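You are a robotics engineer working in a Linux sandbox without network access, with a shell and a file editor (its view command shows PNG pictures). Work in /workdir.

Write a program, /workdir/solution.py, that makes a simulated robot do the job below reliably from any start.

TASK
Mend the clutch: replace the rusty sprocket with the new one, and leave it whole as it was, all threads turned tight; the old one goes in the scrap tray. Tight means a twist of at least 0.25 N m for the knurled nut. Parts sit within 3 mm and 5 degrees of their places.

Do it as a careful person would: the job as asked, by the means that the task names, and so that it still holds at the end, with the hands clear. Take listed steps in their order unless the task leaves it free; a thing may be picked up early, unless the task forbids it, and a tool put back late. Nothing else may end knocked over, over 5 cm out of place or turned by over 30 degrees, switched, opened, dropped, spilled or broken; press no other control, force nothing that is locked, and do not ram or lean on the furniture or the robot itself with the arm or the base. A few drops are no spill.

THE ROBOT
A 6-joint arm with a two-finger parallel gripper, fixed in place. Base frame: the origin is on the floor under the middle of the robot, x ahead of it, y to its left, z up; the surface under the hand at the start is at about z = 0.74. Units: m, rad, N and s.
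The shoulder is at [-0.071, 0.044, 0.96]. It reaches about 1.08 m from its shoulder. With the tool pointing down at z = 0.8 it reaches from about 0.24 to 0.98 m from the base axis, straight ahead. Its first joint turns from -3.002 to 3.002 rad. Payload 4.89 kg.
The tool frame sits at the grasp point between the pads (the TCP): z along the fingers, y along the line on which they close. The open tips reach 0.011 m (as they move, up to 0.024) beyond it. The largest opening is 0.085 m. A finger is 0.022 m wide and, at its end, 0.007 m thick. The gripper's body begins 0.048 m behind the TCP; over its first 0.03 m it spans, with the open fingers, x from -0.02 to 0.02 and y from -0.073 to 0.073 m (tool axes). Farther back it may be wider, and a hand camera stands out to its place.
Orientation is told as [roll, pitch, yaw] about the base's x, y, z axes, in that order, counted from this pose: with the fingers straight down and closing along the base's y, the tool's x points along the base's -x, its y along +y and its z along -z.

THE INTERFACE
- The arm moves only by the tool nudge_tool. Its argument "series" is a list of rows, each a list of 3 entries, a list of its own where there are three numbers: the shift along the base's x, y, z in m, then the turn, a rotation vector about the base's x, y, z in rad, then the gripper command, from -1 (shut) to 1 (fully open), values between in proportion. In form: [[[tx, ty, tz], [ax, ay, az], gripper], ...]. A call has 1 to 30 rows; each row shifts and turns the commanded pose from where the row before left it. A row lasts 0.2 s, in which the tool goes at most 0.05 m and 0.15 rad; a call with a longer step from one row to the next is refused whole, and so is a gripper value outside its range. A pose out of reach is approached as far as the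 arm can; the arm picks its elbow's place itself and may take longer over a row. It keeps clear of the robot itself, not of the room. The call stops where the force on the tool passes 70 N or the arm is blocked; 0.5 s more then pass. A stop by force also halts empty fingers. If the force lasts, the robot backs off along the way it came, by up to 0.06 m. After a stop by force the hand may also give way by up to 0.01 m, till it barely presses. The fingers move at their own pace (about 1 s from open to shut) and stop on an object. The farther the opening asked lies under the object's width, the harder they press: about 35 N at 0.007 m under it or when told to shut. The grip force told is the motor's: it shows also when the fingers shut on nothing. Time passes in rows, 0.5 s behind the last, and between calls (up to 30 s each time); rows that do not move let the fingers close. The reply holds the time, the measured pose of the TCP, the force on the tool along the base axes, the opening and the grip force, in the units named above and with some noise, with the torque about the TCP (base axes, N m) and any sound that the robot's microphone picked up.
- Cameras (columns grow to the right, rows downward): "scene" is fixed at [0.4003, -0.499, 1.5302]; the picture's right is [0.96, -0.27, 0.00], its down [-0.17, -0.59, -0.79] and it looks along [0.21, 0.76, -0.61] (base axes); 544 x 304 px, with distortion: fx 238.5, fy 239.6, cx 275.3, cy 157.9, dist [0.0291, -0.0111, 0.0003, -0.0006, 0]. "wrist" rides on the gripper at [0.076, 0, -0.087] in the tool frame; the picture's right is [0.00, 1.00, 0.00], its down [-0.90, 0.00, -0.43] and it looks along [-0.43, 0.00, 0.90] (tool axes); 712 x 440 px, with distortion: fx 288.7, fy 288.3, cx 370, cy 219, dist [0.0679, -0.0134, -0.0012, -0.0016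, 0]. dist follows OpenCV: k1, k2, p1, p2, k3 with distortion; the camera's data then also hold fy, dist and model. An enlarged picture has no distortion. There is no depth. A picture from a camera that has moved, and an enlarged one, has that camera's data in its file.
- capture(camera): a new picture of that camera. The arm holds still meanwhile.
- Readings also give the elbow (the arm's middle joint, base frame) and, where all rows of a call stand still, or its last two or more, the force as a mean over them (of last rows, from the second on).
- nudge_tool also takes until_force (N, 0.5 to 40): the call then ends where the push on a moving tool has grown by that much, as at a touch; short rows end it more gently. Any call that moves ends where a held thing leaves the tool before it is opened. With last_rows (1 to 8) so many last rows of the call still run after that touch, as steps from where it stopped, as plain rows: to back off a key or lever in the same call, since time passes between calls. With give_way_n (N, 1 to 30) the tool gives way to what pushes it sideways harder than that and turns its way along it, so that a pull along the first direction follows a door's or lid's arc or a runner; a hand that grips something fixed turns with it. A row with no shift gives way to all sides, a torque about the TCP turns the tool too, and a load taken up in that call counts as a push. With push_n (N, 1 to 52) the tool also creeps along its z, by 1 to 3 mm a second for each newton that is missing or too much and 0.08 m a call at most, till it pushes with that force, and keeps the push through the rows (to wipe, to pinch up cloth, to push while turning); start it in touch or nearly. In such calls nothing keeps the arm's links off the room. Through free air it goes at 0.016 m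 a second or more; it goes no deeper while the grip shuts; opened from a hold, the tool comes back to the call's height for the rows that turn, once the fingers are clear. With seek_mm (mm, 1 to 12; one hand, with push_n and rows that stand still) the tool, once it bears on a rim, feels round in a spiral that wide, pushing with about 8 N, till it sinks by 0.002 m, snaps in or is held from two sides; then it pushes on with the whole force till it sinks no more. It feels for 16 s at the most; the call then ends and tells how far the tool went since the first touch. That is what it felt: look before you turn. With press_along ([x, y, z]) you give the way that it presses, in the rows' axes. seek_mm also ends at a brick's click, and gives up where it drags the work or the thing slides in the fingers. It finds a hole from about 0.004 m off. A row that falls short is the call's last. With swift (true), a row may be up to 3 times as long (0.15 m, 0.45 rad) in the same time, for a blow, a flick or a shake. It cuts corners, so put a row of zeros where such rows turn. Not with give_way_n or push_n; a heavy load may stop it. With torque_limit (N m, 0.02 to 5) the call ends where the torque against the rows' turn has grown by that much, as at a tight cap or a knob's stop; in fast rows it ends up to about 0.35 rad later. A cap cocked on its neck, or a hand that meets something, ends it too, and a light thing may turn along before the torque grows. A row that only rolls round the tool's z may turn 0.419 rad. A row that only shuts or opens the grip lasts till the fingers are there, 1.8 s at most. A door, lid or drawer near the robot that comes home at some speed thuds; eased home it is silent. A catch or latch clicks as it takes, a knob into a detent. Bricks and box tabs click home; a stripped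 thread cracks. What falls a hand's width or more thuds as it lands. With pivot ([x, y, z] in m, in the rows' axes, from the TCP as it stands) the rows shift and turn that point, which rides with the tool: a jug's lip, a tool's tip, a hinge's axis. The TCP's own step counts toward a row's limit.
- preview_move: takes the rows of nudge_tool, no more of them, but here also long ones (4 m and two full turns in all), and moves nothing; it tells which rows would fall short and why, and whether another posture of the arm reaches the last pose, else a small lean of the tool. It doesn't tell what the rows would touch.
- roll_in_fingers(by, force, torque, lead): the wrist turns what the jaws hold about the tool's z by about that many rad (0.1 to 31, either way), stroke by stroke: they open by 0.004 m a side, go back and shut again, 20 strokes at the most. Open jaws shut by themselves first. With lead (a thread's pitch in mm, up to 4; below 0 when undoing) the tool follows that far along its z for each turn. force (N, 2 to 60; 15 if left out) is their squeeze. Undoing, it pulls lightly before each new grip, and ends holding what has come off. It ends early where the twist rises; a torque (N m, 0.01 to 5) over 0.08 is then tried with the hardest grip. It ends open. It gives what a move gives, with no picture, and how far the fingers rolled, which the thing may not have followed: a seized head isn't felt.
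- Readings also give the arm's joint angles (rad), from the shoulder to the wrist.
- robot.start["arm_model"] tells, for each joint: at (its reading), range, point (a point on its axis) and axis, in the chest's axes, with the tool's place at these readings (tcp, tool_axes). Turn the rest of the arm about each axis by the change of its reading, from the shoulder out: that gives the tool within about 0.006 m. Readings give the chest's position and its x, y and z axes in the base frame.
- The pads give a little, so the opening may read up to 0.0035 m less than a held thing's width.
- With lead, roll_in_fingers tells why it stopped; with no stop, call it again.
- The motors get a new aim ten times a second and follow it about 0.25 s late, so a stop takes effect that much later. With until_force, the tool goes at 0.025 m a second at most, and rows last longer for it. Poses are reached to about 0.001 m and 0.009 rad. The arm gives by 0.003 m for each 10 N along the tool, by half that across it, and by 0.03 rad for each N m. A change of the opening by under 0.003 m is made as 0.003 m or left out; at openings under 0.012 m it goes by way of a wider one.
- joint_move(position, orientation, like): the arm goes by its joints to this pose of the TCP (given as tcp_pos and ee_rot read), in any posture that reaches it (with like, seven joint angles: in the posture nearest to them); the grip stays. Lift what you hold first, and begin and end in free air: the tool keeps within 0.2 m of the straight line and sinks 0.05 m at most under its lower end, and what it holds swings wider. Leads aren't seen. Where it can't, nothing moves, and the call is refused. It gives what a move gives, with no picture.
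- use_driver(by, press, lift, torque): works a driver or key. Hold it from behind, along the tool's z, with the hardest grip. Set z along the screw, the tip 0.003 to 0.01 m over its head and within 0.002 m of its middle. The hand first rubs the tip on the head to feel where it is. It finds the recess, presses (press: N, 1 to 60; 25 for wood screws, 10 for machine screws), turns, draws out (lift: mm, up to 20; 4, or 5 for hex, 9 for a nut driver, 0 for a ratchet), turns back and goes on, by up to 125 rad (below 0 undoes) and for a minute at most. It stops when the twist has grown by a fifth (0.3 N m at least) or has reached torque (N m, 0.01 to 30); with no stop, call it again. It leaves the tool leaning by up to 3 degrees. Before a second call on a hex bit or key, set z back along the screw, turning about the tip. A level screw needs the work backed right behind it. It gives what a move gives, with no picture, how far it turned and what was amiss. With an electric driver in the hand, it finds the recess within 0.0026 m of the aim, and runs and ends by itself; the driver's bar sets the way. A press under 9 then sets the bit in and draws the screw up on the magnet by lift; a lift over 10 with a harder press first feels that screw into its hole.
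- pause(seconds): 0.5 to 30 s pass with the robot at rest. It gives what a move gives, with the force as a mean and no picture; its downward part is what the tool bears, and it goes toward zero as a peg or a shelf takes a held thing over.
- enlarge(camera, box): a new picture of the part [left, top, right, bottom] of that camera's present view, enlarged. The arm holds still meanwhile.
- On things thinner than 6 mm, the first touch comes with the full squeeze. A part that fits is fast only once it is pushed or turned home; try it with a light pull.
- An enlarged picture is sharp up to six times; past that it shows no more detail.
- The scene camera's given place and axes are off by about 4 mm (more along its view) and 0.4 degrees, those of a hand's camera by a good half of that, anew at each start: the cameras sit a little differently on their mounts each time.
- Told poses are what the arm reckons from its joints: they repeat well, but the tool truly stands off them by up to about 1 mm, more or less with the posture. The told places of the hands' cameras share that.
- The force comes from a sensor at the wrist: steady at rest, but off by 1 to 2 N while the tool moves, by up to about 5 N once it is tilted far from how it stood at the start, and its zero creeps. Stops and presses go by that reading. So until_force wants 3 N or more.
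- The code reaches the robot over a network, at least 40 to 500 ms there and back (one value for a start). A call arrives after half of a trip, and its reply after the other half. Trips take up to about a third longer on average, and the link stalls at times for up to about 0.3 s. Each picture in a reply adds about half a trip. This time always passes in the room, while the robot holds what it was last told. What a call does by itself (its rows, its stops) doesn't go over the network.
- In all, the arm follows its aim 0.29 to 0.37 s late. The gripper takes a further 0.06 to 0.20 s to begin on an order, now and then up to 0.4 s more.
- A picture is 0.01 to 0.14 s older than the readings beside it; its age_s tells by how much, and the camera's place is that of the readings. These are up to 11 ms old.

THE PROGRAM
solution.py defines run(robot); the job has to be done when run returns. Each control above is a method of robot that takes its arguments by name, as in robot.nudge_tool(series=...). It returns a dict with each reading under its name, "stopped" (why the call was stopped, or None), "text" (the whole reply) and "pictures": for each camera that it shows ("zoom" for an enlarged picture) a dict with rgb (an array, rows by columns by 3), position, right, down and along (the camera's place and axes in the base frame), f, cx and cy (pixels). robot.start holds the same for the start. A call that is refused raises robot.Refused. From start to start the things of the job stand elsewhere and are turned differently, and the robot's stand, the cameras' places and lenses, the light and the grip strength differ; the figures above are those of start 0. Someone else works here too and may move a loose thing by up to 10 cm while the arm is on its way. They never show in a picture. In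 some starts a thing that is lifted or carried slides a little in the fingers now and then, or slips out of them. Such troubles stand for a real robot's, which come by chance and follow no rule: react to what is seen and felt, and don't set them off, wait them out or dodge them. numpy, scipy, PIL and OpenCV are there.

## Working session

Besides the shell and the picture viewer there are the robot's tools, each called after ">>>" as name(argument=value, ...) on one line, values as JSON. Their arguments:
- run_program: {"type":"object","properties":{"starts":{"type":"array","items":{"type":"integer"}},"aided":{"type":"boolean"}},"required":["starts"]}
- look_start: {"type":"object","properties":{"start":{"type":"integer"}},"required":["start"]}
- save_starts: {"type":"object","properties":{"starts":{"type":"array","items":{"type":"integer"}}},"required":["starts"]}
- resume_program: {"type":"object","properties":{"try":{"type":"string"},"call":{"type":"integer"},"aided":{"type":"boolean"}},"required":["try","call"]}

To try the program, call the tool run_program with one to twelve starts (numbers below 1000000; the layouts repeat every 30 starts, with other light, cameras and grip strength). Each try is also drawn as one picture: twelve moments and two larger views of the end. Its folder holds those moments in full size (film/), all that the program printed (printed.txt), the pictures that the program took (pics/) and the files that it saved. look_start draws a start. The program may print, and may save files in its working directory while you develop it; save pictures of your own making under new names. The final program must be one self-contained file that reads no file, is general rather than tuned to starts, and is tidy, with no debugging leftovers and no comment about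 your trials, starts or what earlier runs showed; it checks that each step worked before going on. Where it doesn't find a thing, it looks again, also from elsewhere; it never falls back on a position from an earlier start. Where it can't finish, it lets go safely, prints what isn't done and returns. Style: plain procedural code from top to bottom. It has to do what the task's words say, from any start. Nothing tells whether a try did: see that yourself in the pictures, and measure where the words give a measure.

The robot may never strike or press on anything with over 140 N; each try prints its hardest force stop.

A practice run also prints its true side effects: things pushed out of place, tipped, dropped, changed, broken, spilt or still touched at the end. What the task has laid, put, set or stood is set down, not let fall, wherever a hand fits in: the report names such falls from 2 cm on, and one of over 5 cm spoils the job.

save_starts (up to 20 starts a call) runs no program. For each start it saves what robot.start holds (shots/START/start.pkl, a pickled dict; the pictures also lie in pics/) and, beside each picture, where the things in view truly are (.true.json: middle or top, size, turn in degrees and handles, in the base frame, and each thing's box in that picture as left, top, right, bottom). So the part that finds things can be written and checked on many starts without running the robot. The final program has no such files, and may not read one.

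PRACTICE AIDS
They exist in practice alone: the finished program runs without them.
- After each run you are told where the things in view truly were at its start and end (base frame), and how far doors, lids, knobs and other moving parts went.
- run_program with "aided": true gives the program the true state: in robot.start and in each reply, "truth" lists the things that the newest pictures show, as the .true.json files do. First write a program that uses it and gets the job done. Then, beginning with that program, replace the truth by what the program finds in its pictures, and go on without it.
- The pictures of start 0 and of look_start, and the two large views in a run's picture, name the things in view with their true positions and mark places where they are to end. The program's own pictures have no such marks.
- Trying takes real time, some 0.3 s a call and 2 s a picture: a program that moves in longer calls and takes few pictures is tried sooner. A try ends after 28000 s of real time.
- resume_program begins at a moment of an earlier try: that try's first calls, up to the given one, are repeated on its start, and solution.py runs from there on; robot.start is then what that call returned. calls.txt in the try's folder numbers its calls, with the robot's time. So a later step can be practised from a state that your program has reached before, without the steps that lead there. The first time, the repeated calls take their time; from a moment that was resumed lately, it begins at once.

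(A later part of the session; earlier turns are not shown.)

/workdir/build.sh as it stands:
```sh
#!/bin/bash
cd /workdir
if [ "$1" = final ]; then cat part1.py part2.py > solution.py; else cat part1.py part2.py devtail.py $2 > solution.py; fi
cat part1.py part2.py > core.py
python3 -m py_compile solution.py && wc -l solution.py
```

```bash
cd /workdir && sed -n 1,380p part2.py
```

```text
# ---------------------------------------------------------------- moving

def tcp(job):
    return np.array(job.now["tcp_pos"], float)


def hand_axes(job):
    """The hand's axes: x away from its camera, y along the line on which it closes, z up."""
    return Rotation.from_euler("xyz", job.now["ee_rot"]).as_matrix()


def hand_yaw(job):
    return job.now["ee_rot"][2]


def bearing(point):
    return np.arctan2(point[1], point[0])


def nudge(job, shift=(0, 0, 0), turn=(0, 0, 0), stride=0.03, **limits):
    """Move in even rows. Tells whether the move was stopped; a held part that is lost is a setback."""
    rows = int(max(np.linalg.norm(shift) / stride, np.linalg.norm(turn) / 0.148)) + 1
    row = [[float(d) / rows for d in shift], [float(d) / rows for d in turn], 2 * job.opening / FULL_OPENING - 1]
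    for done in range(0, rows, 30):
        job.now = job.robot.nudge_tool(series=[row] * min(30, rows - done), **limits)
        reason = job.now["stopped"] or ""
        if job.held and ("left the tool" in reason or job.now["width"] < (job.held.width - 5) * MM):
            part, job.held = job.held, None
            raise Setback(f"the {part.name} slipped out of the fingers")
        if reason:
            return True
    return False


def open_fingers(job, opening):
    job.held, job.opening, job.last_opening = None, float(opening), float(opening)
    nudge(job)


def shut_fingers(job, part):
    job.opening = 0.0
    nudge(job)
    if abs(job.now["width"] - part.width * MM) > 3 * MM:
        raise Setback(f"the fingers didn't close on the {part.name}")


def go(job, position, yaw):
    """Go straight to a position with the fingers down, turning the way that the wrist has room for."""
    here = tcp(job)
    way = (wrap(yaw - bearing(position)) - wrap(hand_yaw(job) - bearing(here))
           + wrap(bearing(position) - bearing(here)))
    turn = Rotation.from_matrix(about_z(yaw) @ hand_axes(job).T).as_rotvec()
    if abs(way - turn[2]) > np.pi:
        turn *= 1 - 2 * np.pi / np.linalg.norm(turn)
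    nudge(job, position - here, turn)
    return np.linalg.norm(tcp(job) - position) < 0.005


def lower(job, z, stride=0.005, force=5):
    """Go straight down to a height of the TCP, if above it. Tells whether something was touched."""
    return tcp(job)[2] > z and nudge(job, (z - tcp(job)[2]) * UP, stride=stride, until_force=force)


def sag(job):
    """How far a held part that leans reaches below the middle of its underside."""
    return job.held.width * MM / 2 * np.linalg.norm((hand_axes(job) @ job.held_axis)[:2]) if job.held else 0.0


def rise(job):
    """Go straight up to where the hand and what it holds pass over the clutch."""
    z = job.clutch[2] + TRAVEL_HEIGHT + sag(job)
    for _ in range(4):
        if tcp(job)[2] > z - 0.003 or not nudge(job, (z - tcp(job)[2]) * UP, stride=0.004, until_force=10):
            return
    raise Setback("the hand is caught on its way up")


def travel(job, point, yaw):
    """Go up and over to a point. A part is carried there first, and turned after that."""
    rise(job)
    goal = np.array([point[0], point[1], job.clutch[2] + TRAVEL_HEIGHT + sag(job)])
    turn_last = job.held and abs(wrap(hand_yaw(job) - bearing(goal))) < 2.6
    for yaw in (hand_yaw(job), yaw) if turn_last else (yaw,):
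        close = np.linalg.norm(goal - tcp(job)) < 0.003 and np.abs(about_z(yaw) - hand_axes(job)).max() < 0.02
        if not close and not go(job, goal, yaw):
            raise Setback("a place is out of reach")


def align(job, offset, goal, axes, tolerance):
    """Bring a point that rides with the hand to a goal. The joints stick a little, so it takes a few moves."""
    for attempt in range(16):
        turn = Rotation.from_matrix(axes @ hand_axes(job).T).as_rotvec()
        turned = np.linalg.norm(turn) < 0.008 + 0.001 * attempt
        miss = goal - tcp(job) - (hand_axes(job) if turned else axes) @ offset
        if turned and np.linalg.norm(miss[:2]) < tolerance + 0.025 * MM * attempt and abs(miss[2]) < 1.5 * MM:
            return
        gain = 1.0 if np.linalg.norm(miss) > 2 * MM else 0.7
        nudge(job, gain * miss, np.zeros(3) if turned else turn, stride=0.01)


# ---------------------------------------------------------------- looking

def hand_view(job, picture):
    """A picture of the wrist camera, placed by the arm's readings and the camera's mount."""
    view = told_view(picture)
    view.position = tcp(job) + hand_axes(job) @ job.mount.position
    view.axes = hand_axes(job) @ job.mount.axes
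    view.horizon, view.gap = (-0.03, 0.0) if job.held else (0.1, job.now["width"] / 0.28)
    return view


def look(job):
    return hand_view(job, job.robot.capture(camera="wrist")["pictures"]["wrist"])


def look_closely(job, point, half):
    """An enlarged picture that reaches about so far to either side of a point."""
    wide = hand_view(job, job.first_picture)
    size = np.array(wide.rgb.shape[1::-1])
    reach = size * np.clip(half / MM * pixels_per_mm(wide, point) / size[0], 1 / 12, 1 / 2)
    centre = np.clip(project(wide, point), reach, size - reach)
    box = [int(round(edge)) for edge in np.r_[centre - reach, centre + reach]]
    return hand_view(job, job.robot.enlarge(camera="wrist", box=box)["pictures"]["zoom"])


def go_to_lookout(job, lookout):
    """Go up to a lookout, or as near to it as the arm reaches with ease."""
    place = job.clutch[:3] + about_z(job.facing) @ np.r_[lookout, SURVEY_HEIGHT]
    place[:2] = np.clip(np.linalg.norm(place[:2]), 0.4, 0.84) * heading(bearing(place))[:2]
    go(job, place, job.facing)


def survey(job, lookout):
    """Look over the bench from high up, and note what isn't bare bench."""
    rise(job)
    if not job.held:
        job.opening = FULL_OPENING
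    go_to_lookout(job, lookout)
    view = look(job)
    plan = plan_view(view, job.clutch, job.clutch[2], 0.45, 0.003)
    bare, _ = bare_bench(plan, job.bench_colour)
    taken = ndimage.binary_opening(plan.shown & ~bare, np.ones((3, 3)))
    job.clutter = plan.points[taken] + BASE_TOP * UP
    job.room = SimpleNamespace(points=plan.points, radius=ndimage.distance_transform_edt(plan.shown & ~taken) * plan.cell)
    tray = tray_in(view, job.clutch, job.bench_colour)
    job.tray = job.tray if tray is None else tray
    return view, tray


def measure(job, part, guesses, span, most_lean=0.68):
    """The part's pose if it lies within a span of one of the guesses, level or leaning; else None."""
    middles = np.array([middle_of(part, guess) for guess in guesses])
    view = look_closely(job, middles.mean(axis=0), 0.048 + span + 0.4 * np.ptp(middles[:, 2]))
    fits = [(*fit_part(view, side, guesses, span, job.shaft), side) for side in looks_of(part)]
    if max(quality for _, quality, _ in fits) < 0.85:
        fits += [(*fit_tipped_part(view, side, guesses, span, most_lean, job.shaft), side) for side in looks_of(part)]
    for pose, quality, side in sorted(fits, key=lambda fit: -fit[1]):
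        over_hub = np.linalg.norm(middle_of(part, pose)[:2] - job.shaft[:2]) < 0.025
        sunk = pose[2] < job.clutch[2] + over_hub * part.seat * MM - 0.0035
        if not sunk and is_believable(side, quality, face_tint(view, side, pose, job.bench_colour)):
            job.upside_down = side is not part
            return pose
    return None


def measure_from_above(job, part, guess):
    travel(job, guess, job.facing if abs(wrap(hand_yaw(job) - job.facing)) > 2 else hand_yaw(job))
    guesses = along_sight(hand_view(job, job.first_picture), guess, part.height * MM, (-0.004, 0, 0.004))
    return measure(job, part, guesses, 0.006)


def measure_on_shaft(job, part):
    travel(job, job.shaft, job.facing)
    heights = np.arange(job.clutch[2] + part.seat * MM, job.shaft[2] + 0.003, 0.004)
    return measure(job, part, [np.r_[job.shaft[:2], z, 0, 0, 0] for z in heights], 0.006)


def search(job, part):
    """Look for a part all over the bench and on the shaft."""
    for lookout in 2 * LOOKOUTS:
        view, _ = survey(job, lookout)
        for guess in part_guesses(view, part, job.clutch, job.bench_colour):
            pose = measure(job, part, along_sight(view, guess, part.height * MM, (0, 0.015)), 0.018, np.pi / 2)
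            if pose is not None:
                pose = pose if lean_of(pose) > STEEP else measure_from_above(job, part, pose)
                if pose is not None:
                    return pose
                break
        pose = measure_on_shaft(job, part) if lookout in LOOKOUTS[::4] else None
        if pose is not None:
            return pose
    raise GiveUp(f"the {part.name} isn't to be seen")


def locate(job, part):
    """The pose of a part: where it was left or, failing that, wherever it is now."""
    left = job.places.pop(part.name, None)
    pose = None if left is None else measure_from_above(job, part, left)
    job.places[part.name] = search(job, part) if pose is None else pose
    return job.places[part.name]


def find_tray(job):
    for lookout in LOOKOUTS:
        if survey(job, lookout)[1] is not None:
            return
    raise Setback("the scrap tray isn't to be seen")


def find_free_spot(job, before=0.05):
    """A bare place at least so far before the clutch, with room for a part and the fingers."""
    for lookout in LOOKOUTS:
        survey(job, lookout)
        apart = job.room.points - job.clutch[:3]
        distance = np.linalg.norm(apart, axis=-1)
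        allowed = (apart @ heading(job.facing) < -before) & (distance > 0.115) & (job.room.radius > 0.048)
        if allowed.any():
            scores = np.where(allowed, np.minimum(job.room.radius, 0.062) - 0.1 * distance, -np.inf)
            return job.room.points[np.unravel_index(scores.argmax(), scores.shape)]
    raise GiveUp("there is no free place on the bench")


# ---------------------------------------------------------------- the clutch's place

def fit_clutch(view, guess, span, turns, rises):
    model = clutch_model()
    guesses = [pose + np.r_[np.zeros(5), turn] for pose in along_sight(view, guess, BASE_TOP, rises) for turn in turns]
    spread = np.array([0.01, 0.01, 0.01, 0.01, 0.01, 0.1])
    fits = [(guess, 0.0)]
    for coarse in best_guesses(view, model, guesses, span, 1.2 * MM, None)[:3]:
        turned = [coarse + np.r_[np.zeros(5), turn] for turn in (-0.015, 0, 0.015)]
        for fine in best_guesses(view, model, turned, 2 * MM, 0.5 * MM, None)[:1]:
            fits.append(refine_pose(view, model, fine, spread, None))
    return max(fits, key=lambda fit: fit[1])


def find_clutch(job):
    """Go from the best guesses of the first pictures, then from places round the robot, till it is seen well."""
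    start = tcp(job)
    guesses = clutch_guesses(told_view(job.robot.start["pictures"]["scene"]), start, 0.9)
    guesses += clutch_guesses(hand_view(job, job.first_picture), start, 0.7)
    targets = [guess[1][:3] for guess in sorted(guesses, key=lambda guess: -guess[0])[:3]]
    targets += [0.75 * heading(bearing(start) + turn) for turn in (0, 0.5, 1.0, -0.5, -1.0)]
    high = max(start[2], NOMINAL_BENCH + 0.36)
    go(job, np.r_[start[:2], high], hand_yaw(job))
    for target in targets:
        reach = np.clip(np.linalg.norm(target[:2]) - 0.12, 0.4, 0.7)
        go(job, reach * heading(bearing(target)) + high * UP, bearing(target))
        for _, guess, ground in clutch_guesses(look(job), tcp(job), 0.6)[:3]:
            view = look_closely(job, guess[:3] + 0.03 * UP, 0.12)
            pose, share = fit_clutch(view, guess, 0.022, np.arange(-0.21, 0.22, 0.03), (-0.015, 0, 0.015))
            if share > 0.35:
                job.clutch, job.bench_colour = pose * [1, 1, 1, 0, 0, 1], ground
                job.facing = bearing(pose) + wrap(pose[5] + np.pi / 2 - bearing(pose), np.pi)
                return
    raise GiveUp("the clutch isn't to be seen")


def calibrate(job):
    """Fix the clutch's place and the camera's mount together, from several sides and by touching the nut."""
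    model, matches, poses = clutch_model(), [], []
    for ahead, height, turn in ((-0.06, 0.22, 0), (0, 0.13, np.pi / 2), (0, 0.13, -np.pi / 2), (0, 0.13, 0)):
        go(job, job.clutch[:3] + ahead * heading(job.facing) + height * UP, job.facing + turn)
        view = look_closely(job, job.clutch[:3] + 0.045 * UP, 0.095)
        pose, share = fit_clutch(view, job.clutch, 0.008, (-0.03, 0, 0.03), (-0.005, 0, 0.005))
        if share > 0.35:
            matches.append(match_edges(view, model, pose, 0.3 * MM, None))
            poses.append(pose)
            job.clutch = np.mean(poses, axis=0) * [1, 1, 1, 0, 0, 1]
    if len(matches) < 3:
        raise GiveUp("the clutch can't be measured")
    prior = np.r_[job.clutch, np.zeros(6)]
    spread = np.array([0.01, 0.01, 0.05 * MM, 0.002, 0.002, 0.02] + [0.0015] * 3 + [0.003] * 3)
    values = solve_pose(matches, prior, prior, spread, 0.002)

    open_fingers(job, OPENINGS[0])
    align(job, np.zeros(3), values[:3] + TRAVEL_HEIGHT * UP, about_z(job.facing), 0.5 * MM)
    over_bench = (NUT.seat + NUT.height) * MM + TIP_REACHES[0]
    if not lower(job, values[2] + over_bench - 0.008, stride=0.7 * MM, force=4):
        raise GiveUp("the top of the nut isn't felt where it is seen")
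    prior[2] = tcp(job)[2] - over_bench

    values = solve_pose(matches, values, prior, spread, 0.2 * MM)
    job.clutch = values[:6] * [1, 1, 1, 0, 0, 1]
    job.shaft = values[:3] + SHAFT_TOP * axes_of(values)[:, 2]
    job.mount = moved_view(job.mount, values[6:])
    job.places = {part.name: seat_pose(job, part) for part in (NUT, SPRING, PLATE, OLD)}
    rise(job)


def seat_pose(job, part):
    return np.r_[job.shaft[:2], job.clutch[2] + part.seat * MM, 0, 0, job.clutch[5]]


def rest_height(job, part):
    """Where a part comes to rest when it is put on the shaft: the nut at the start of the thread."""
    return seat_pose(job, part)[2] + (THREAD_LENGTH if part is NUT else 0)


def on_shaft(job, pose):
    return np.linalg.norm(pose[:2] - job.shaft[:2]) < 0.006


def is_mounted(job, part, pose):
    return on_shaft(job, pose) and pose[2] < rest_height(job, part) + 1.5 * MM and lean_of(pose) < 0.05


def is_laid_aside(job, part, pose):
    clear = np.linalg.norm(pose[:2] - job.shaft[:2]) > 0.085
    return clear and pose[2] < job.clutch[2] + 0.003 and lean_of(pose) < 0.06


def is_scrapped(job, part, pose):
    if on_shaft(job, pose):
        return False
    tray = tray_in(look(job), job.clutch, job.bench_colour)
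    if tray is None:
        return False
    job.tray = tray
    inside = np.abs((pose[:3] - tray[:3]) @ axes_of(tray))
    return np.all(inside < np.r_[np.divide(TRAY_SIZE, 2) - 0.022, TRAY_FLOOR + 0.004])


# ---------------------------------------------------------------- handling

def rectangle_outline(pose, size, height):
    along = np.linspace(-0.5, 0.5, 30)
    sides = [np.column_stack(pair) for side in (np.full(30, -0.5), np.full(30, 0.5))
             for pair in ((along, side), (side, along))]
    return np.column_stack([np.vstack(sides) * size, np.full(120, height)]) @ axes_of(pose).T + pose[:3]


def leaflet_face(job):
    """Points of a slope behind the clutch, as near as the leaflet may stand."""
    left, z = (grid.ravel() for grid in np.meshgrid(np.arange(-0.3, 0.3, 0.015), np.arange(0, 0.25, 0.015)))
    return np.column_stack([LEAFLET_FOOT + z / LEAFLET_SLOPE, left, z]) @ about_z(job.facing).T + job.clutch[:3]


def intrusion(points, tips, yaw, opening):
    """How deep each point reaches into the room that the fingers, the gripper and its camera need."""
    x, y, z = ((points - tips) @ about_z(yaw)).T
    outside = np.abs(y) - opening / 2
    fingers = np.minimum.reduce([0.016 - np.abs(x), outside + 0.003, 0.011 + 0.6 * z - outside, 5 * z])
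    body = np.minimum.reduce([0.045 - np.abs(x), 0.08 - np.abs(y), z - 0.055])
    camera = np.minimum.reduce([x + 0.115, -x, 0.05 - np.abs(y), z - 0.075])
    return np.maximum.reduce([fingers, body, camera, np.zeros(len(points))])


def tip_reach(part):
    return np.interp(part.width * MM, OPENINGS, TIP_REACHES)


def grip_height(part, pose):
    """The TCP's height at which the tips end just above a part's underside, or well below its middle."""
    depth = part.height * MM / 2 - TIP_MARGIN + 0.005 * np.sin(lean_of(pose))
    return middle_of(part, pose)[2] - depth + tip_reach(part)


def clear_yaw(job, part, pose):
    """The yaw at which the open fingers fit best round a part at this pose."""
    if on_shaft(job, pose):
        return job.facing
    firm = [rectangle_outline(job.clutch, BASE_SIZE, BASE_TOP), leaflet_face(job)]
    firm += [circle(r, z, 24)[0] + job.clutch[:3] for r, z in ((0.028, 0.06), (0.021, 0.072), (0.011, SHAFT_TOP))]
    firm += [rectangle_outline(job.tray, TRAY_SIZE, TRAY_RIM)] if job.tray is not None else []
    apart = np.linalg.norm(job.clutter[:, :2] - pose[:2], axis=1)
    clutter = job.clutter[(apart > part.width * MM / 2 + 0.008) & (apart < 0.08)]
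    tips = np.r_[middle_of(part, pose)[:2], grip_height(part, pose) - tip_reach(part)]
    opening = part.width * MM + FINGER_ROOM

    def cost(yaw):
        blocked = sum(abs(wrap(yaw - other, np.pi)) < 0.4 for other in job.blocked_yaws)
        return (300 * intrusion(np.vstack(firm), tips, yaw, opening).max() + blocked
                + 0.01 * np.count_nonzero(intrusion(clutter, tips, yaw, opening))
                + 5 * max(abs(pose[3:5] @ heading(yaw)[:2]) - 0.03, 0) + 0.3 * abs(yaw - job.facing))

    yaws = job.facing + np.radians(np.arange(-120, 121, 5))
    return min(yaws[np.abs(wrap(yaws - bearing(pose))) < 2.6], key=cost)
```

```bash
cd /workdir && sed -n 381,760p part2.py
```

```text
def reach_round(job, part, pose, yaw):
    """Bring the open fingers down on either side of a part. Gives its pose as last seen."""
    rise(job)
    job.opening = job.last_opening = part.width * MM + FINGER_ROOM
    travel(job, middle_of(part, pose), yaw)
    nudge(job)
    if not on_shaft(job, pose) and lean_of(pose) < STEEP:
        if lower(job, grip_height(part, pose) + 0.03):
            job.blocked_yaws.append(yaw)
            raise Setback(f"something stands over the {part.name}")
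        pose = measure(job, part, [pose], 0.004)
        if pose is None:
            raise Setback(f"the {part.name} is no longer where it was")
    pose = np.r_[pose[:2], max(pose[2], job.clutch[2]), pose[3:]]
    align(job, np.zeros(3), np.r_[middle_of(part, pose)[:2], tcp(job)[2]], about_z(yaw), 0.5 * MM)
    z = grip_height(part, pose)
    if lower(job, z + part.height * MM + 0.002) or lower(job, z, stride=0.002):
        z = tcp(job)[2] + 0.002
        if z - tip_reach(part) > middle_of(part, pose)[2] + part.height * MM / 2 - 0.004:
            job.blocked_yaws.append(yaw)
            raise Setback(f"something is in the fingers' way at the {part.name}")
    if abs(z - tcp(job)[2]) > 0.6 * MM:
        nudge(job, (z - tcp(job)[2]) * UP)
    return pose


def hold(job, part, pose):
    """Note how a part lies in the fingers."""
    job.held = part
    job.offset = (pose[:3] - tcp(job)) @ hand_axes(job)
    job.held_axis = axes_of(pose)[:, 2] @ hand_axes(job)


def pick_up(job, part, pose):
    pose = reach_round(job, part, pose, clear_yaw(job, part, pose))
    shut_fingers(job, part)
    hold(job, part, pose)
    if part is NUT and on_shaft(job, pose):
        unscrew(job)
    rise(job)


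def underside(job):
    """The middle of the held part's underside."""
    return tcp(job) + hand_axes(job) @ job.offset


def lower_part(job, z, stride, force):
    return lower(job, tcp(job)[2] + z - underside(job)[2], stride, force)


def set_down(job, part, z):
    """Lower the held part till it touches at about this height, and let go."""
    touched = lower_part(job, z + sag(job) + 0.012, 0.005, 5) or lower_part(job, z - 0.008, 0.001, 4)
    if not touched or underside(job)[2] > z + sag(job) + 0.015:
        rise(job)
        raise Setback(f"the {part.name} doesn't come to rest where it should")
    job.places[part.name] = np.r_[underside(job)[:2], z, 0, 0, 0]
    open_fingers(job, part.width * MM + FINGER_ROOM)
    rise(job)


def sideways_yaw(job, spot):
    """The yaw at which the hand, tilted so that its camera rises, leans away from the leaflet."""
    return bearing(spot) + np.copysign(np.pi / 2, wrap(bearing(spot) - job.facing))


def lay_aside(job, part):
    """Lay the held part on the bench. One that stands on its rim is tipped till it will settle flat."""
    spot, job.spot = find_free_spot(job) if job.spot is None else job.spot, None
    lean = wrap(np.arctan2(job.held_axis[0], job.held_axis[2]), np.pi)
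    tilt = np.clip(lean, -0.95, 0.95) - lean
    travel(job, spot, sideways_yaw(job, spot) if tilt > 0 else job.facing)
    if tilt:
        nudge(job, turn=tilt * hand_axes(job)[:, 1])
    set_down(job, part, job.clutch[2])


def turn_over(job, part, pose):
    """Take a part to a roomy place, stand it on its rim with the hand aslant, and lay it on its other face."""
    spot = job.spot = find_free_spot(job, 0.18)
    yaw = sideways_yaw(job, spot)
    pick_up(job, part, pose)
    travel(job, spot, yaw)
    set_down(job, part, job.clutch[2])
    pose = measure(job, part, [job.places[part.name]], 0.006)
    if pose is None:
        raise Setback(f"the {part.name} isn't where it was laid")

    first, last = (about_z(yaw) @ Rotation.from_rotvec([0, tilt, 0]).as_matrix() for tilt in (0.96, -0.61))
    finger_corner = np.array([FINGER_WIDTH / 2, 0, -tip_reach(part)])
    above = np.r_[pose[:2], job.clutch[2] + 0.04]
    align(job, finger_corner, above + 0.04 * UP, first, 2 * MM)
    align(job, finger_corner, above, first, 0.7 * MM)
    if lower(job, tcp(job)[2] - 0.04 + TIP_MARGIN, stride=0.002):
        nudge(job, 0.003 * UP)
    shut_fingers(job, part)
    hold(job, part, np.r_[pose[:2], job.clutch[2], 0, 0, 0])
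    nudge(job, 0.04 * UP, stride=0.01)
    align(job, job.offset, above, last, 2 * MM)
    middle = underside(job) + hand_axes(job) @ job.held_axis * part.height * MM / 2
    set_down(job, part, job.clutch[2])

    pose = np.r_[np.zeros(3), 1.5 * heading(yaw + np.pi / 2)[:2], 0]
    pose[:3] = np.r_[middle[:2], job.clutch[2] + part.width * MM / 2] - middle_of(part, pose)
    pick_up(job, part, pose)
    lay_aside(job, part)


def lay_in_tray(job, part):
    if job.tray is None:
        find_tray(job)
    for _ in range(5):
        goal = job.tray + np.r_[TRAY_FLOOR * UP, 0, 0, 0]
        travel(job, goal, clear_yaw(job, part, goal))
        tray = tray_in(look(job), job.clutch, job.bench_colour)
        if tray is None:
            find_tray(job)
            continue
        steady = np.linalg.norm(tray[:2] - goal[:2]) < 0.007 and abs(wrap(tray[5] - goal[5], np.pi)) < 0.2
        job.tray = tray
        if steady:
            return set_down(job, part, goal[2])
    raise Setback("the scrap tray can't be made out")


def slide_down(job, part):
    """Feel the held part on to the shaft and carry it down. Tells whether it got to its rest."""
    rest = rest_height(job, part)
    stages = ((job.shaft[2] - 0.004, 0.5 * MM), (rest + 0.003, 2.5 * MM), (rest - 0.003, 0.7 * MM))
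    for force in (4, 5, 6, 8, 8, 10, 10):
        if force > 6 and underside(job)[2] > job.shaft[2] - 0.003:
            break
        for z, stride in stages:
            if lower_part(job, z, stride, force):
                break
        if underside(job)[2] < rest + 1.2 * MM:
            return True
    return False


def put_on_shaft(job, part):
    """See how the part lies in the fingers, set it square over the shaft and slide it on."""
    travel(job, job.shaft, job.facing)
    aims = [(0, 0), (0, 0), (0.6, 0), (-0.6, 0), (0, 0.6), (0, -0.6)]
    for _ in range(len(aims) + 2):
        guess = np.r_[underside(job), 0, 0, 0]
        pose = measure(job, part, [guess + np.r_[dz * UP, 0, 0, 0] for dz in (-0.006, -0.003, 0, 0.003)], 0.005)
        if pose is None:
            raise Setback(f"the {part.name} can't be made out in the fingers")
        hold(job, part, pose)
        twist = wrap(job.clutch[5] - pose[5], np.pi) if part.flats else 0.0
        axes = about_z(twist) @ Rotation.from_rotvec([-pose[3], -pose[4], 0]).as_matrix() @ hand_axes(job)
        if axes[2, 2] < np.cos(0.12) or job.offset[2] < -0.031 or abs(job.offset[0]) > 0.007:
            raise Setback(f"the {part.name} has shifted in the fingers")
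        if abs(twist) > 0.1:
            travel(job, job.shaft, hand_yaw(job) + twist)
            continue
        aim = about_z(job.facing) @ np.r_[aims.pop(0), 0] * MM
        align(job, job.offset, job.shaft + aim + 0.004 * UP, axes, 0.25 * MM)
        if slide_down(job, part):
            job.places[part.name] = np.r_[job.shaft[:2], rest_height(job, part), 0, 0, 0]
            open_fingers(job, part.width * MM + FINGER_ROOM)
            return rise(job)
        rise(job)
        if not aims:
            break
    raise Setback(f"the {part.name} doesn't go on the shaft")


def get_clear(job):
    """Leave the hand empty and in free air. A part that is being carried is laid on the bench."""
    for _ in range(3):
        try:
            if job.held and underside(job)[2] > job.shaft[2]:
                lay_aside(job, job.held)
            open_fingers(job, job.last_opening)
            return rise(job)
        except Setback as trouble:
            print(f"While getting clear: {trouble}.")
    raise GiveUp("the hand can't get clear")


def move_part(job, part, deliver, is_there):
    """Pick a part up and deliver it, till it is seen to be where it belongs."""
    job.blocked_yaws = []
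    for _ in range(12):
        try:
            if job.spot is None:
                job.spot = find_free_spot(job)
            pose = locate(job, part)
            if lean_of(pose) > 0.2:
                pick_up(job, part, pose)
                lay_aside(job, part)
            elif job.upside_down:
                turn_over(job, part, pose)
            elif is_there(job, part, pose):
                return
            else:
                pick_up(job, part, pose)
                deliver(job, part)
        except Setback as trouble:
            print(f"Trying again: {trouble}.")
            get_clear(job)
    raise GiveUp(f"the {part.name} can't be brought to its place")


# ---------------------------------------------------------------- the nut

def regrip_nut(job, z, side):
    """Let go, wind the wrist to one end of a stroke and grip the nut again."""
    open_fingers(job, NUT.width * MM + FINGER_ROOM)
    go(job, np.r_[job.shaft[:2], z], bearing(job.shaft) + side * STROKE / 2)
    shut_fingers(job, NUT)


def unscrew(job):
    """Undo the gripped nut stroke by stroke, till a light pull lifts it."""
    start = tcp(job)[2]
    top = grip_height(NUT, seat_pose(job, NUT)) + THREAD_LENGTH
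    climb = PITCH * STROKE / (2 * np.pi)
    for stroke in range(9):
        if not nudge(job, 0.005 * UP, stride=0.6 * MM, until_force=5):
            return
        z = min(start + stroke * climb, top)
        job.held = None
        if stroke in (0, 6):
            nudge(job, (z - tcp(job)[2]) * UP)
            job.now = job.robot.roll_in_fingers(by=-0.8, force=60, lead=-PITCH / MM)
        regrip_nut(job, z, -1)
        job.held = NUT
        nudge(job, climb * UP, STROKE * UP)
    raise Setback("the nut doesn't come off its thread")


def nut_gap(job, z):
    """How far the nut, expected at about this height, stands above its seat."""
    seat = seat_pose(job, NUT)
    pose = measure(job, NUT, [np.r_[seat[:2], z + dz, seat[3:]] for dz in (-0.002, 0, 0.002)], 0.002)
    if pose is None or not on_shaft(job, pose):
        raise Setback("the nut isn't seen on the shaft")
    return pose[2] - seat[2]


def screw_tight(job):
    """Run the nut down to its seat, then tighten it till the wrist feels the torque."""
    seat = seat_pose(job, NUT)
    gap, climb = job.places[NUT.name][2] - seat[2], PITCH * STROKE / (2 * np.pi)
    reach_round(job, NUT, seat + np.r_[gap * UP, 0, 0, 0], job.facing)
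    for _ in range(9):
        regrip_nut(job, grip_height(NUT, seat) + max(gap, 0), 1)
        nudge(job, -MM * UP)
        nudge(job, -climb * UP, -STROKE * UP, torque_limit=0.15)
        resisted = bool(job.now["stopped"])
        open_fingers(job, NUT.width * MM + FINGER_ROOM)
        gap = nut_gap(job, seat[2] + max(gap - climb, 0))
        if resisted and gap < 1.2 * MM:
            break
    else:
        raise Setback("the nut doesn't run down to its seat")
    go(job, np.r_[job.shaft[:2], grip_height(NUT, seat)], job.facing)
    for _ in range(4):
        job.now = job.robot.roll_in_fingers(by=1.5, force=30, torque=TIGHTENING_TORQUE, lead=PITCH / MM)
        if "rose to the torque" in (job.now["stopped"] or ""):
            break
    else:
        raise Setback("the nut doesn't get tight")
    open_fingers(job, NUT.width * MM + FINGER_ROOM)
    travel(job, job.shaft, job.facing)
    if nut_gap(job, seat[2]) > 1.2 * MM:
        raise Setback("the nut is tight but not on its seat")


def fit_nut(job):
    for _ in range(3):
        move_part(job, NUT, put_on_shaft, is_mounted)
        try:
            return screw_tight(job)
        except Setback as trouble:
            print(f"Starting the nut anew: {trouble}.")
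            get_clear(job)
            move_part(job, NUT, lay_aside, is_laid_aside)
    raise GiveUp("the nut can't be turned tight")


# ---------------------------------------------------------------- the job

def begin(robot):
    """What the program knows and holds; the camera's mount starts out as told."""
    job = SimpleNamespace(robot=robot, now=robot.start, first_picture=robot.start["pictures"]["wrist"],
                          opening=FULL_OPENING, last_opening=FULL_OPENING, held=None, offset=None, held_axis=None,
                          clutch=None, shaft=None, facing=None, bench_colour=None, tray=None, spot=None,
                          clutter=None, room=None, places={}, upside_down=False, blocked_yaws=[])
    camera = told_view(job.first_picture)
    job.mount = SimpleNamespace(position=(camera.position - tcp(job)) @ hand_axes(job),
                                axes=hand_axes(job).T @ camera.axes)
    return job


def run(robot):
    job = begin(robot)
    steps = [("find the clutch", find_clutch, ()),
             ("measure the clutch", calibrate, ()),
             ("take off the knurled nut", move_part, (NUT, lay_aside, is_laid_aside)),
             ("take off the disc spring pack", move_part, (SPRING, lay_aside, is_laid_aside)),
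             ("take off the pressure plate", move_part, (PLATE, lay_aside, is_laid_aside)),
             ("put the rusty sprocket in the scrap tray", move_part, (OLD, lay_in_tray, is_scrapped)),
             ("put on the new sprocket", move_part, (NEW, put_on_shaft, is_mounted)),
             ("put on the pressure plate", move_part, (PLATE, put_on_shaft, is_mounted)),
             ("put on the disc spring pack", move_part, (SPRING, put_on_shaft, is_mounted)),
             ("screw the knurled nut tight", fit_nut, ()),
             ("see that the rusty sprocket is still in the tray", move_part, (OLD, lay_in_tray, is_scrapped))]
    try:
        while steps:
            _, step, arguments = steps[0]
            step(job, *arguments)
            steps.pop(0)
        print("The clutch is mended.")
    except (GiveUp, Setback, robot.Refused) as trouble:
        print(f"Stopping: {trouble}. Not done: {'; '.join(text for text, _, _ in steps)}.")
    try:
        if job.clutch is not None:
            get_clear(job)
            go_to_lookout(job, LOOKOUTS[0])
    except (GiveUp, robot.Refused) as trouble:
        print(f"The hand isn't clear: {trouble}.")
```

```bash
cd /workdir && ./build.sh final && python3 - <<'E'
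import ast,re,collections
src=open('solution.py').read()
t=ast.parse(src)
defs=[]
for n in t.body:
    if isinstance(n,(ast.FunctionDef,ast.ClassDef)): defs.append(n.name)
    elif isinstance(n,ast.Assign):
        for tg in n.targets:
            for x in ast.walk(tg):
                if isinstance(x,ast.Name): defs.append(x.id)
for d in defs:
    if len(re.findall(r'\b'+d+r'\b',src))<2: print('unused',d)
# unused args / locals
for n in ast.walk(t):
    if isinstance(n,ast.FunctionDef):
        loads={x.id for x in ast.walk(n) if isinstance(x,ast.Name) and isinstance(x.ctx,ast.Load)}
        stores={x.id for x in ast.walk(n) if isinstance(x,ast.Name) and isinstance(x.ctx,ast.Store)}|{a.arg for a in n.args.args}
        u=stores-loads-{'_'}
        if u: print(n.name,u)
print('longest line',max(len(l) for l in src.splitlines()))
print([w for w in ('open(','truth','pickle','np.load','imwrite','sleep') if w in src])
E
cp solution.py final_candidate_1.py
```

```text
1216 solution.py
is_laid_aside {'part'}
is_scrapped {'part'}
solid {'angle'}
longest line 122
[]
```

>>> run_program(starts=[20,21,22,23,24], aided=false)

```text
start 20: the program ran to its end; ended at 634 s after 270 calls; force stops 0; side effects: none; picture: runs/028_start20/film.png
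truly, at the start (base frame, m): new sprocket middle [0.77, 0.57, 0.764], turned 0.0 degrees; pressure plate middle [0.58, 0.6, 0.794], turned 0.0 degrees; disc spring pack middle [0.58, 0.6, 0.806], turned 0.0 degrees; knurled nut middle [0.58, 0.6, 0.819], turned 0.0 degrees; rusty sprocket middle [0.58, 0.6, 0.785], turned 0.0 degrees; scrap tray top [0.43, 0.614, 0.744], turned 23.0 degrees
truly, at the end (base frame, m): new sprocket middle [0.58, 0.6, 0.785], turned 0.0 degrees; pressure plate middle [0.58, 0.6, 0.795], turned 0.0 degrees; disc spring pack middle [0.58, 0.599, 0.806], turned 0.0 degrees; knurled nut middle [0.58, 0.6, 0.819], turned 143.0 degrees; rusty sprocket middle [0.43, 0.61, 0.748], turned 5.0 degrees; scrap tray top [0.43, 0.614, 0.744], turned 23.0 degrees; scrap tray middle [0.43, 0.614, 0.754], turned 23.0 degrees; leaflet middle [0.569, 0.841, 0.873], turned 12.0 degrees
The clutch is mended.

start 21: the program ran to its end; ended at 560 s after 266 calls; force stops 0; side effects: none; picture: runs/028_start21/film.png
truly, at the start (base frame, m): new sprocket middle [0.67, 0.57, 0.764], turned 0.0 degrees; pressure plate middle [0.48, 0.6, 0.794], turned 0.0 degrees; knurled nut middle [0.48, 0.6, 0.819], turned 0.0 degrees; scrap tray top [0.247, 0.608, 0.744], turned 27.0 degrees
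truly, at the end (base frame, m): new sprocket middle [0.48, 0.6, 0.785], turned -3.0 degrees; pressure plate middle [0.48, 0.6, 0.795], turned 0.0 degrees; disc spring pack middle [0.48, 0.6, 0.806], turned 0.0 degrees; knurled nut middle [0.48, 0.6, 0.819], turned 141.0 degrees; rusty sprocket middle [0.249, 0.609, 0.748], turned 61.0 degrees; scrap tray top [0.247, 0.608, 0.744], turned 27.0 degrees; scrap tray middle [0.247, 0.608, 0.754], turned 27.0 degrees
Trying again: the knurled nut slipped out of the fingers.
The clutch is mended.

start 22: the program ran to its end; ended at 597 s after 279 calls; force stops 0; side effects: none; picture: runs/028_start22/film.png
truly, at the start (base frame, m): new sprocket middle [0.67, 0.57, 0.764], turned 0.0 degrees; pressure plate middle [0.48, 0.6, 0.794], turned 0.0 degrees; disc spring pack middle [0.48, 0.6, 0.806], turned 0.0 degrees; knurled nut middle [0.48, 0.6, 0.819], turned 0.0 degrees; rusty sprocket middle [0.48, 0.6, 0.785], turned 0.0 degrees; scrap tray top [0.325, 0.6, 0.744], turned -28.0 degrees
truly, at the end (base frame, m): new sprocket middle [0.48, 0.6, 0.785], turned 0.0 degrees; pressure plate middle [0.48, 0.6, 0.795], turned 0.0 degrees; disc spring pack middle [0.48, 0.6, 0.806], turned 2.0 degrees; knurled nut middle [0.48, 0.6, 0.819], turned 136.0 degrees; rusty sprocket middle [0.33, 0.6, 0.748], turned -65.0 degrees; scrap tray top [0.325, 0.6, 0.744], turned -28.0 degrees; scrap tray middle [0.325, 0.6, 0.754], turned -28.0 degrees
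Trying again: the disc spring pack is no longer where it was.
The clutch is mended.

start 23: the program ran to its end; ended at 642 s after 288 calls; force stops 0; side effects: none; picture: runs/028_start23/film.png
truly, at the start (base frame, m): new sprocket middle [0.67, 0.57, 0.764], turned 0.0 degrees; pressure plate middle [0.48, 0.6, 0.794], turned 0.0 degrees; disc spring pack middle [0.48, 0.6, 0.806], turned 0.0 degrees; knurled nut middle [0.48, 0.6, 0.819], turned 0.0 degrees; rusty sprocket middle [0.48, 0.6, 0.785], turned 0.0 degrees; scrap tray top [0.333, 0.538, 0.744], turned -30.0 degrees; scrap tray middle [0.333, 0.538, 0.754], turned -30.0 degrees
truly, at the end (base frame, m): new sprocket middle [0.48, 0.6, 0.785], turned 0.0 degrees; pressure plate middle [0.48, 0.6, 0.795], turned 0.0 degrees; disc spring pack middle [0.48, 0.6, 0.806], turned 0.0 degrees; knurled nut middle [0.48, 0.6, 0.819], turned 137.0 degrees; rusty sprocket middle [0.33, 0.541, 0.748], turned -10.0 degrees; scrap tray top [0.333, 0.538, 0.744], turned -30.0 degrees; scrap tray middle [0.333, 0.538, 0.754], turned -30.0 degrees; leaflet middle [0.361, 0.844, 0.873], turned 1.0 degrees
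Trying again: the knurled nut slipped out of the fingers.
Trying again: the pressure plate is no longer where it was.
The clutch is mended.

start 24: the program ran to its end; ended at 590 s after 284 calls; force stops 0; side effects: none; picture: runs/028_start24/film.png
truly, at the start (base frame, m): new sprocket middle [0.62, 0.57, 0.764], turned 0.0 degrees; pressure plate middle [0.43, 0.6, 0.794], turned 0.0 degrees; disc spring pack middle [0.43, 0.6, 0.806], turned 0.0 degrees; knurled nut middle [0.43, 0.6, 0.819], turned 0.0 degrees; rusty sprocket middle [0.43, 0.6, 0.785], turned 0.0 degrees; scrap tray top [0.212, 0.582, 0.744], turned 17.0 degrees; scrap tray middle [0.212, 0.582, 0.754], turned 17.0 degrees
truly, at the end (base frame, m): new sprocket middle [0.43, 0.6, 0.785], turned 0.0 degrees; pressure plate middle [0.43, 0.6, 0.795], turned 0.0 degrees; disc spring pack middle [0.431, 0.6, 0.806], turned 0.0 degrees; knurled nut middle [0.43, 0.6, 0.819], turned 134.0 degrees; rusty sprocket middle [0.209, 0.578, 0.748], turned -10.0 degrees; scrap tray top [0.212, 0.582, 0.744], turned 17.0 degrees; scrap tray middle [0.212, 0.582, 0.754], turned 17.0 degrees; leaflet middle [0.541, 0.85, 0.873], turned -12.0 degrees
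The clutch is mended.
```

View /workdir/runs/028_start23/film.png

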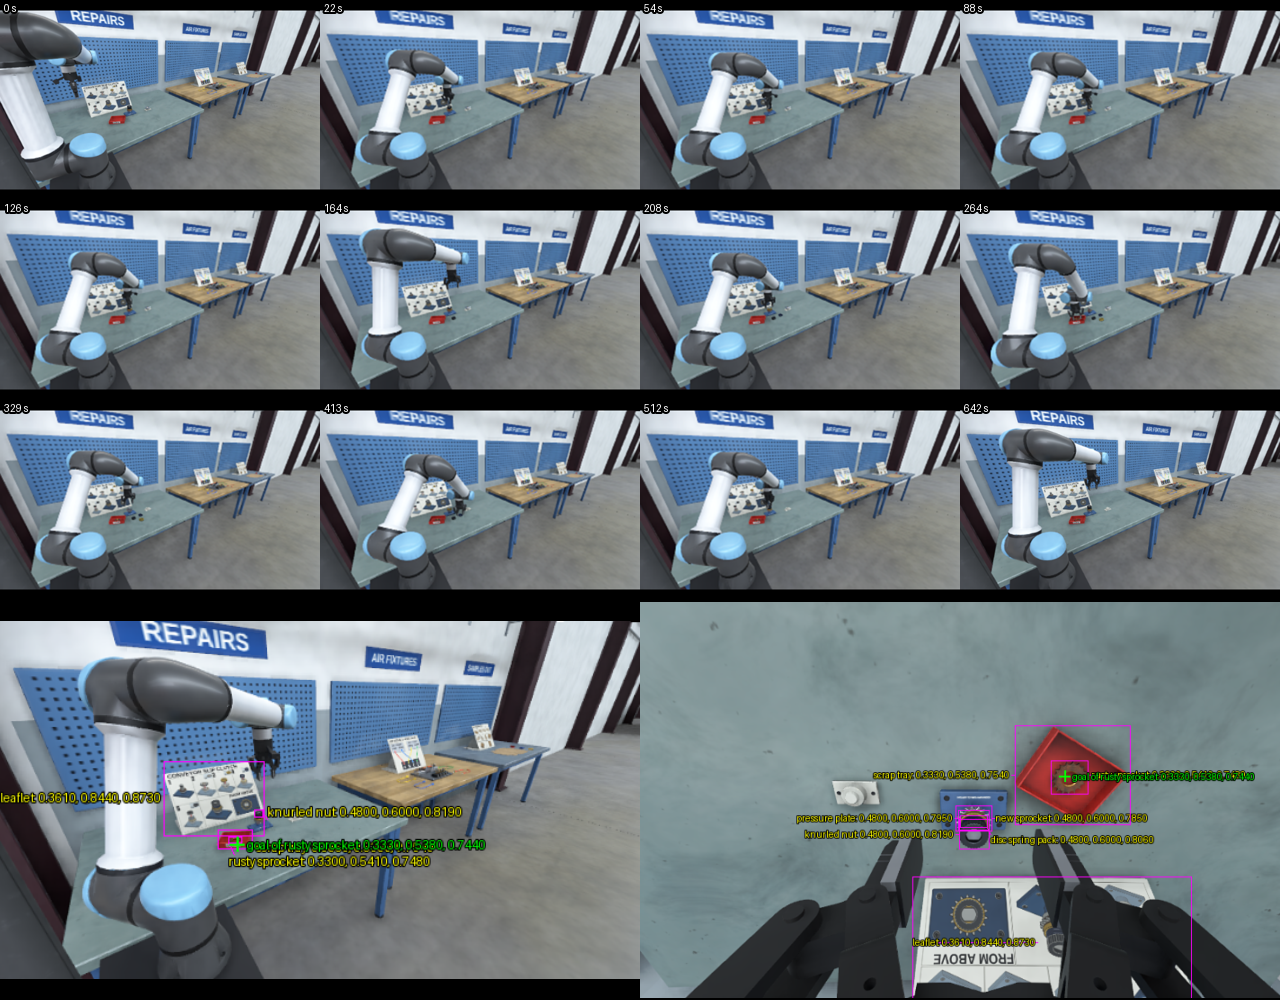

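```bash
cd /workdir && ls runs/028_start23 && for s in 20 21 22 23 24; do echo == $s; grep -n -i "roll_in\|left the tool" runs/028_start$s/calls.txt | cut -c1-260; done
```

```text
calls.txt
film
film.png
pics
printed.txt
solution.py
== 20
29:29 59.8 s roll_in_fingers
261:261 620.1 s roll_in_fingers
== 21
33:33 58.0 s roll_in_fingers
257:257 547.8 s roll_in_fingers
== 22
30:30 56.0 s roll_in_fingers
269:269 570.5 s roll_in_fingers
270:270 583.8 s roll_in_fingers
== 23
29:29 53.9 s roll_in_fingers
277:277 587.5 s roll_in_fingers
278:278 606.5 s roll_in_fingers
279:279 628.2 s roll_in_fingers
== 24
35:35 58.6 s roll_in_fingers
275:275 577.0 s roll_in_fingers
```

```bash
cd /workdir; for d in runs/02[3-7]_start*; do echo -n "$d:$(grep -c roll_in $d/calls.txt) "; done; echo; sed -n 255,290p runs/028_start23/calls.txt | tr '\n' ';'
```

```text
runs/023_start11:1 runs/024_start11:1 runs/025_start11:2 runs/026_start2:1 runs/026_start33:2 runs/026_start36:2 runs/026_start7:2 runs/027_start10:2 runs/027_start12:2 runs/027_start13:2 runs/027_start14:2 runs/027_start16:4 runs/027_start17:2 runs/027_start18:2 runs/027_start19:2 runs/027_start4:2 runs/027_start5:3 runs/027_start8:2 runs/027_start9:2 
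255 514.0 s nudge_tool;256 520.8 s nudge_tool;257 522.8 s nudge_tool;258 523.9 s nudge_tool;259 530.6 s nudge_tool;260 532.1 s nudge_tool;261 532.2 s enlarge;262 533.3 s nudge_tool;263 540.0 s nudge_tool;264 542.0 s nudge_tool;265 543.1 s nudge_tool;266 550.0 s nudge_tool;267 551.3 s nudge_tool;268 551.4 s enlarge;269 552.5 s nudge_tool;270 559.2 s nudge_tool;271 561.5 s nudge_tool;272 562.4 s nudge_tool;273 565.0 s nudge_tool;274 566.3 s nudge_tool;275 566.4 s enlarge;276 567.9 s nudge_tool;277 587.5 s roll_in_fingers;278 606.5 s roll_in_fingers;279 628.2 s roll_in_fingers;280 629.3 s nudge_tool;281 631.5 s nudge_tool;282 635.2 s nudge_tool;283 635.2 s enlarge;284 637.3 s nudge_tool;285 637.4 s enlarge;286 637.6 s capture;287 639.1 s nudge_tool;288 641.6 s nudge_tool;
```

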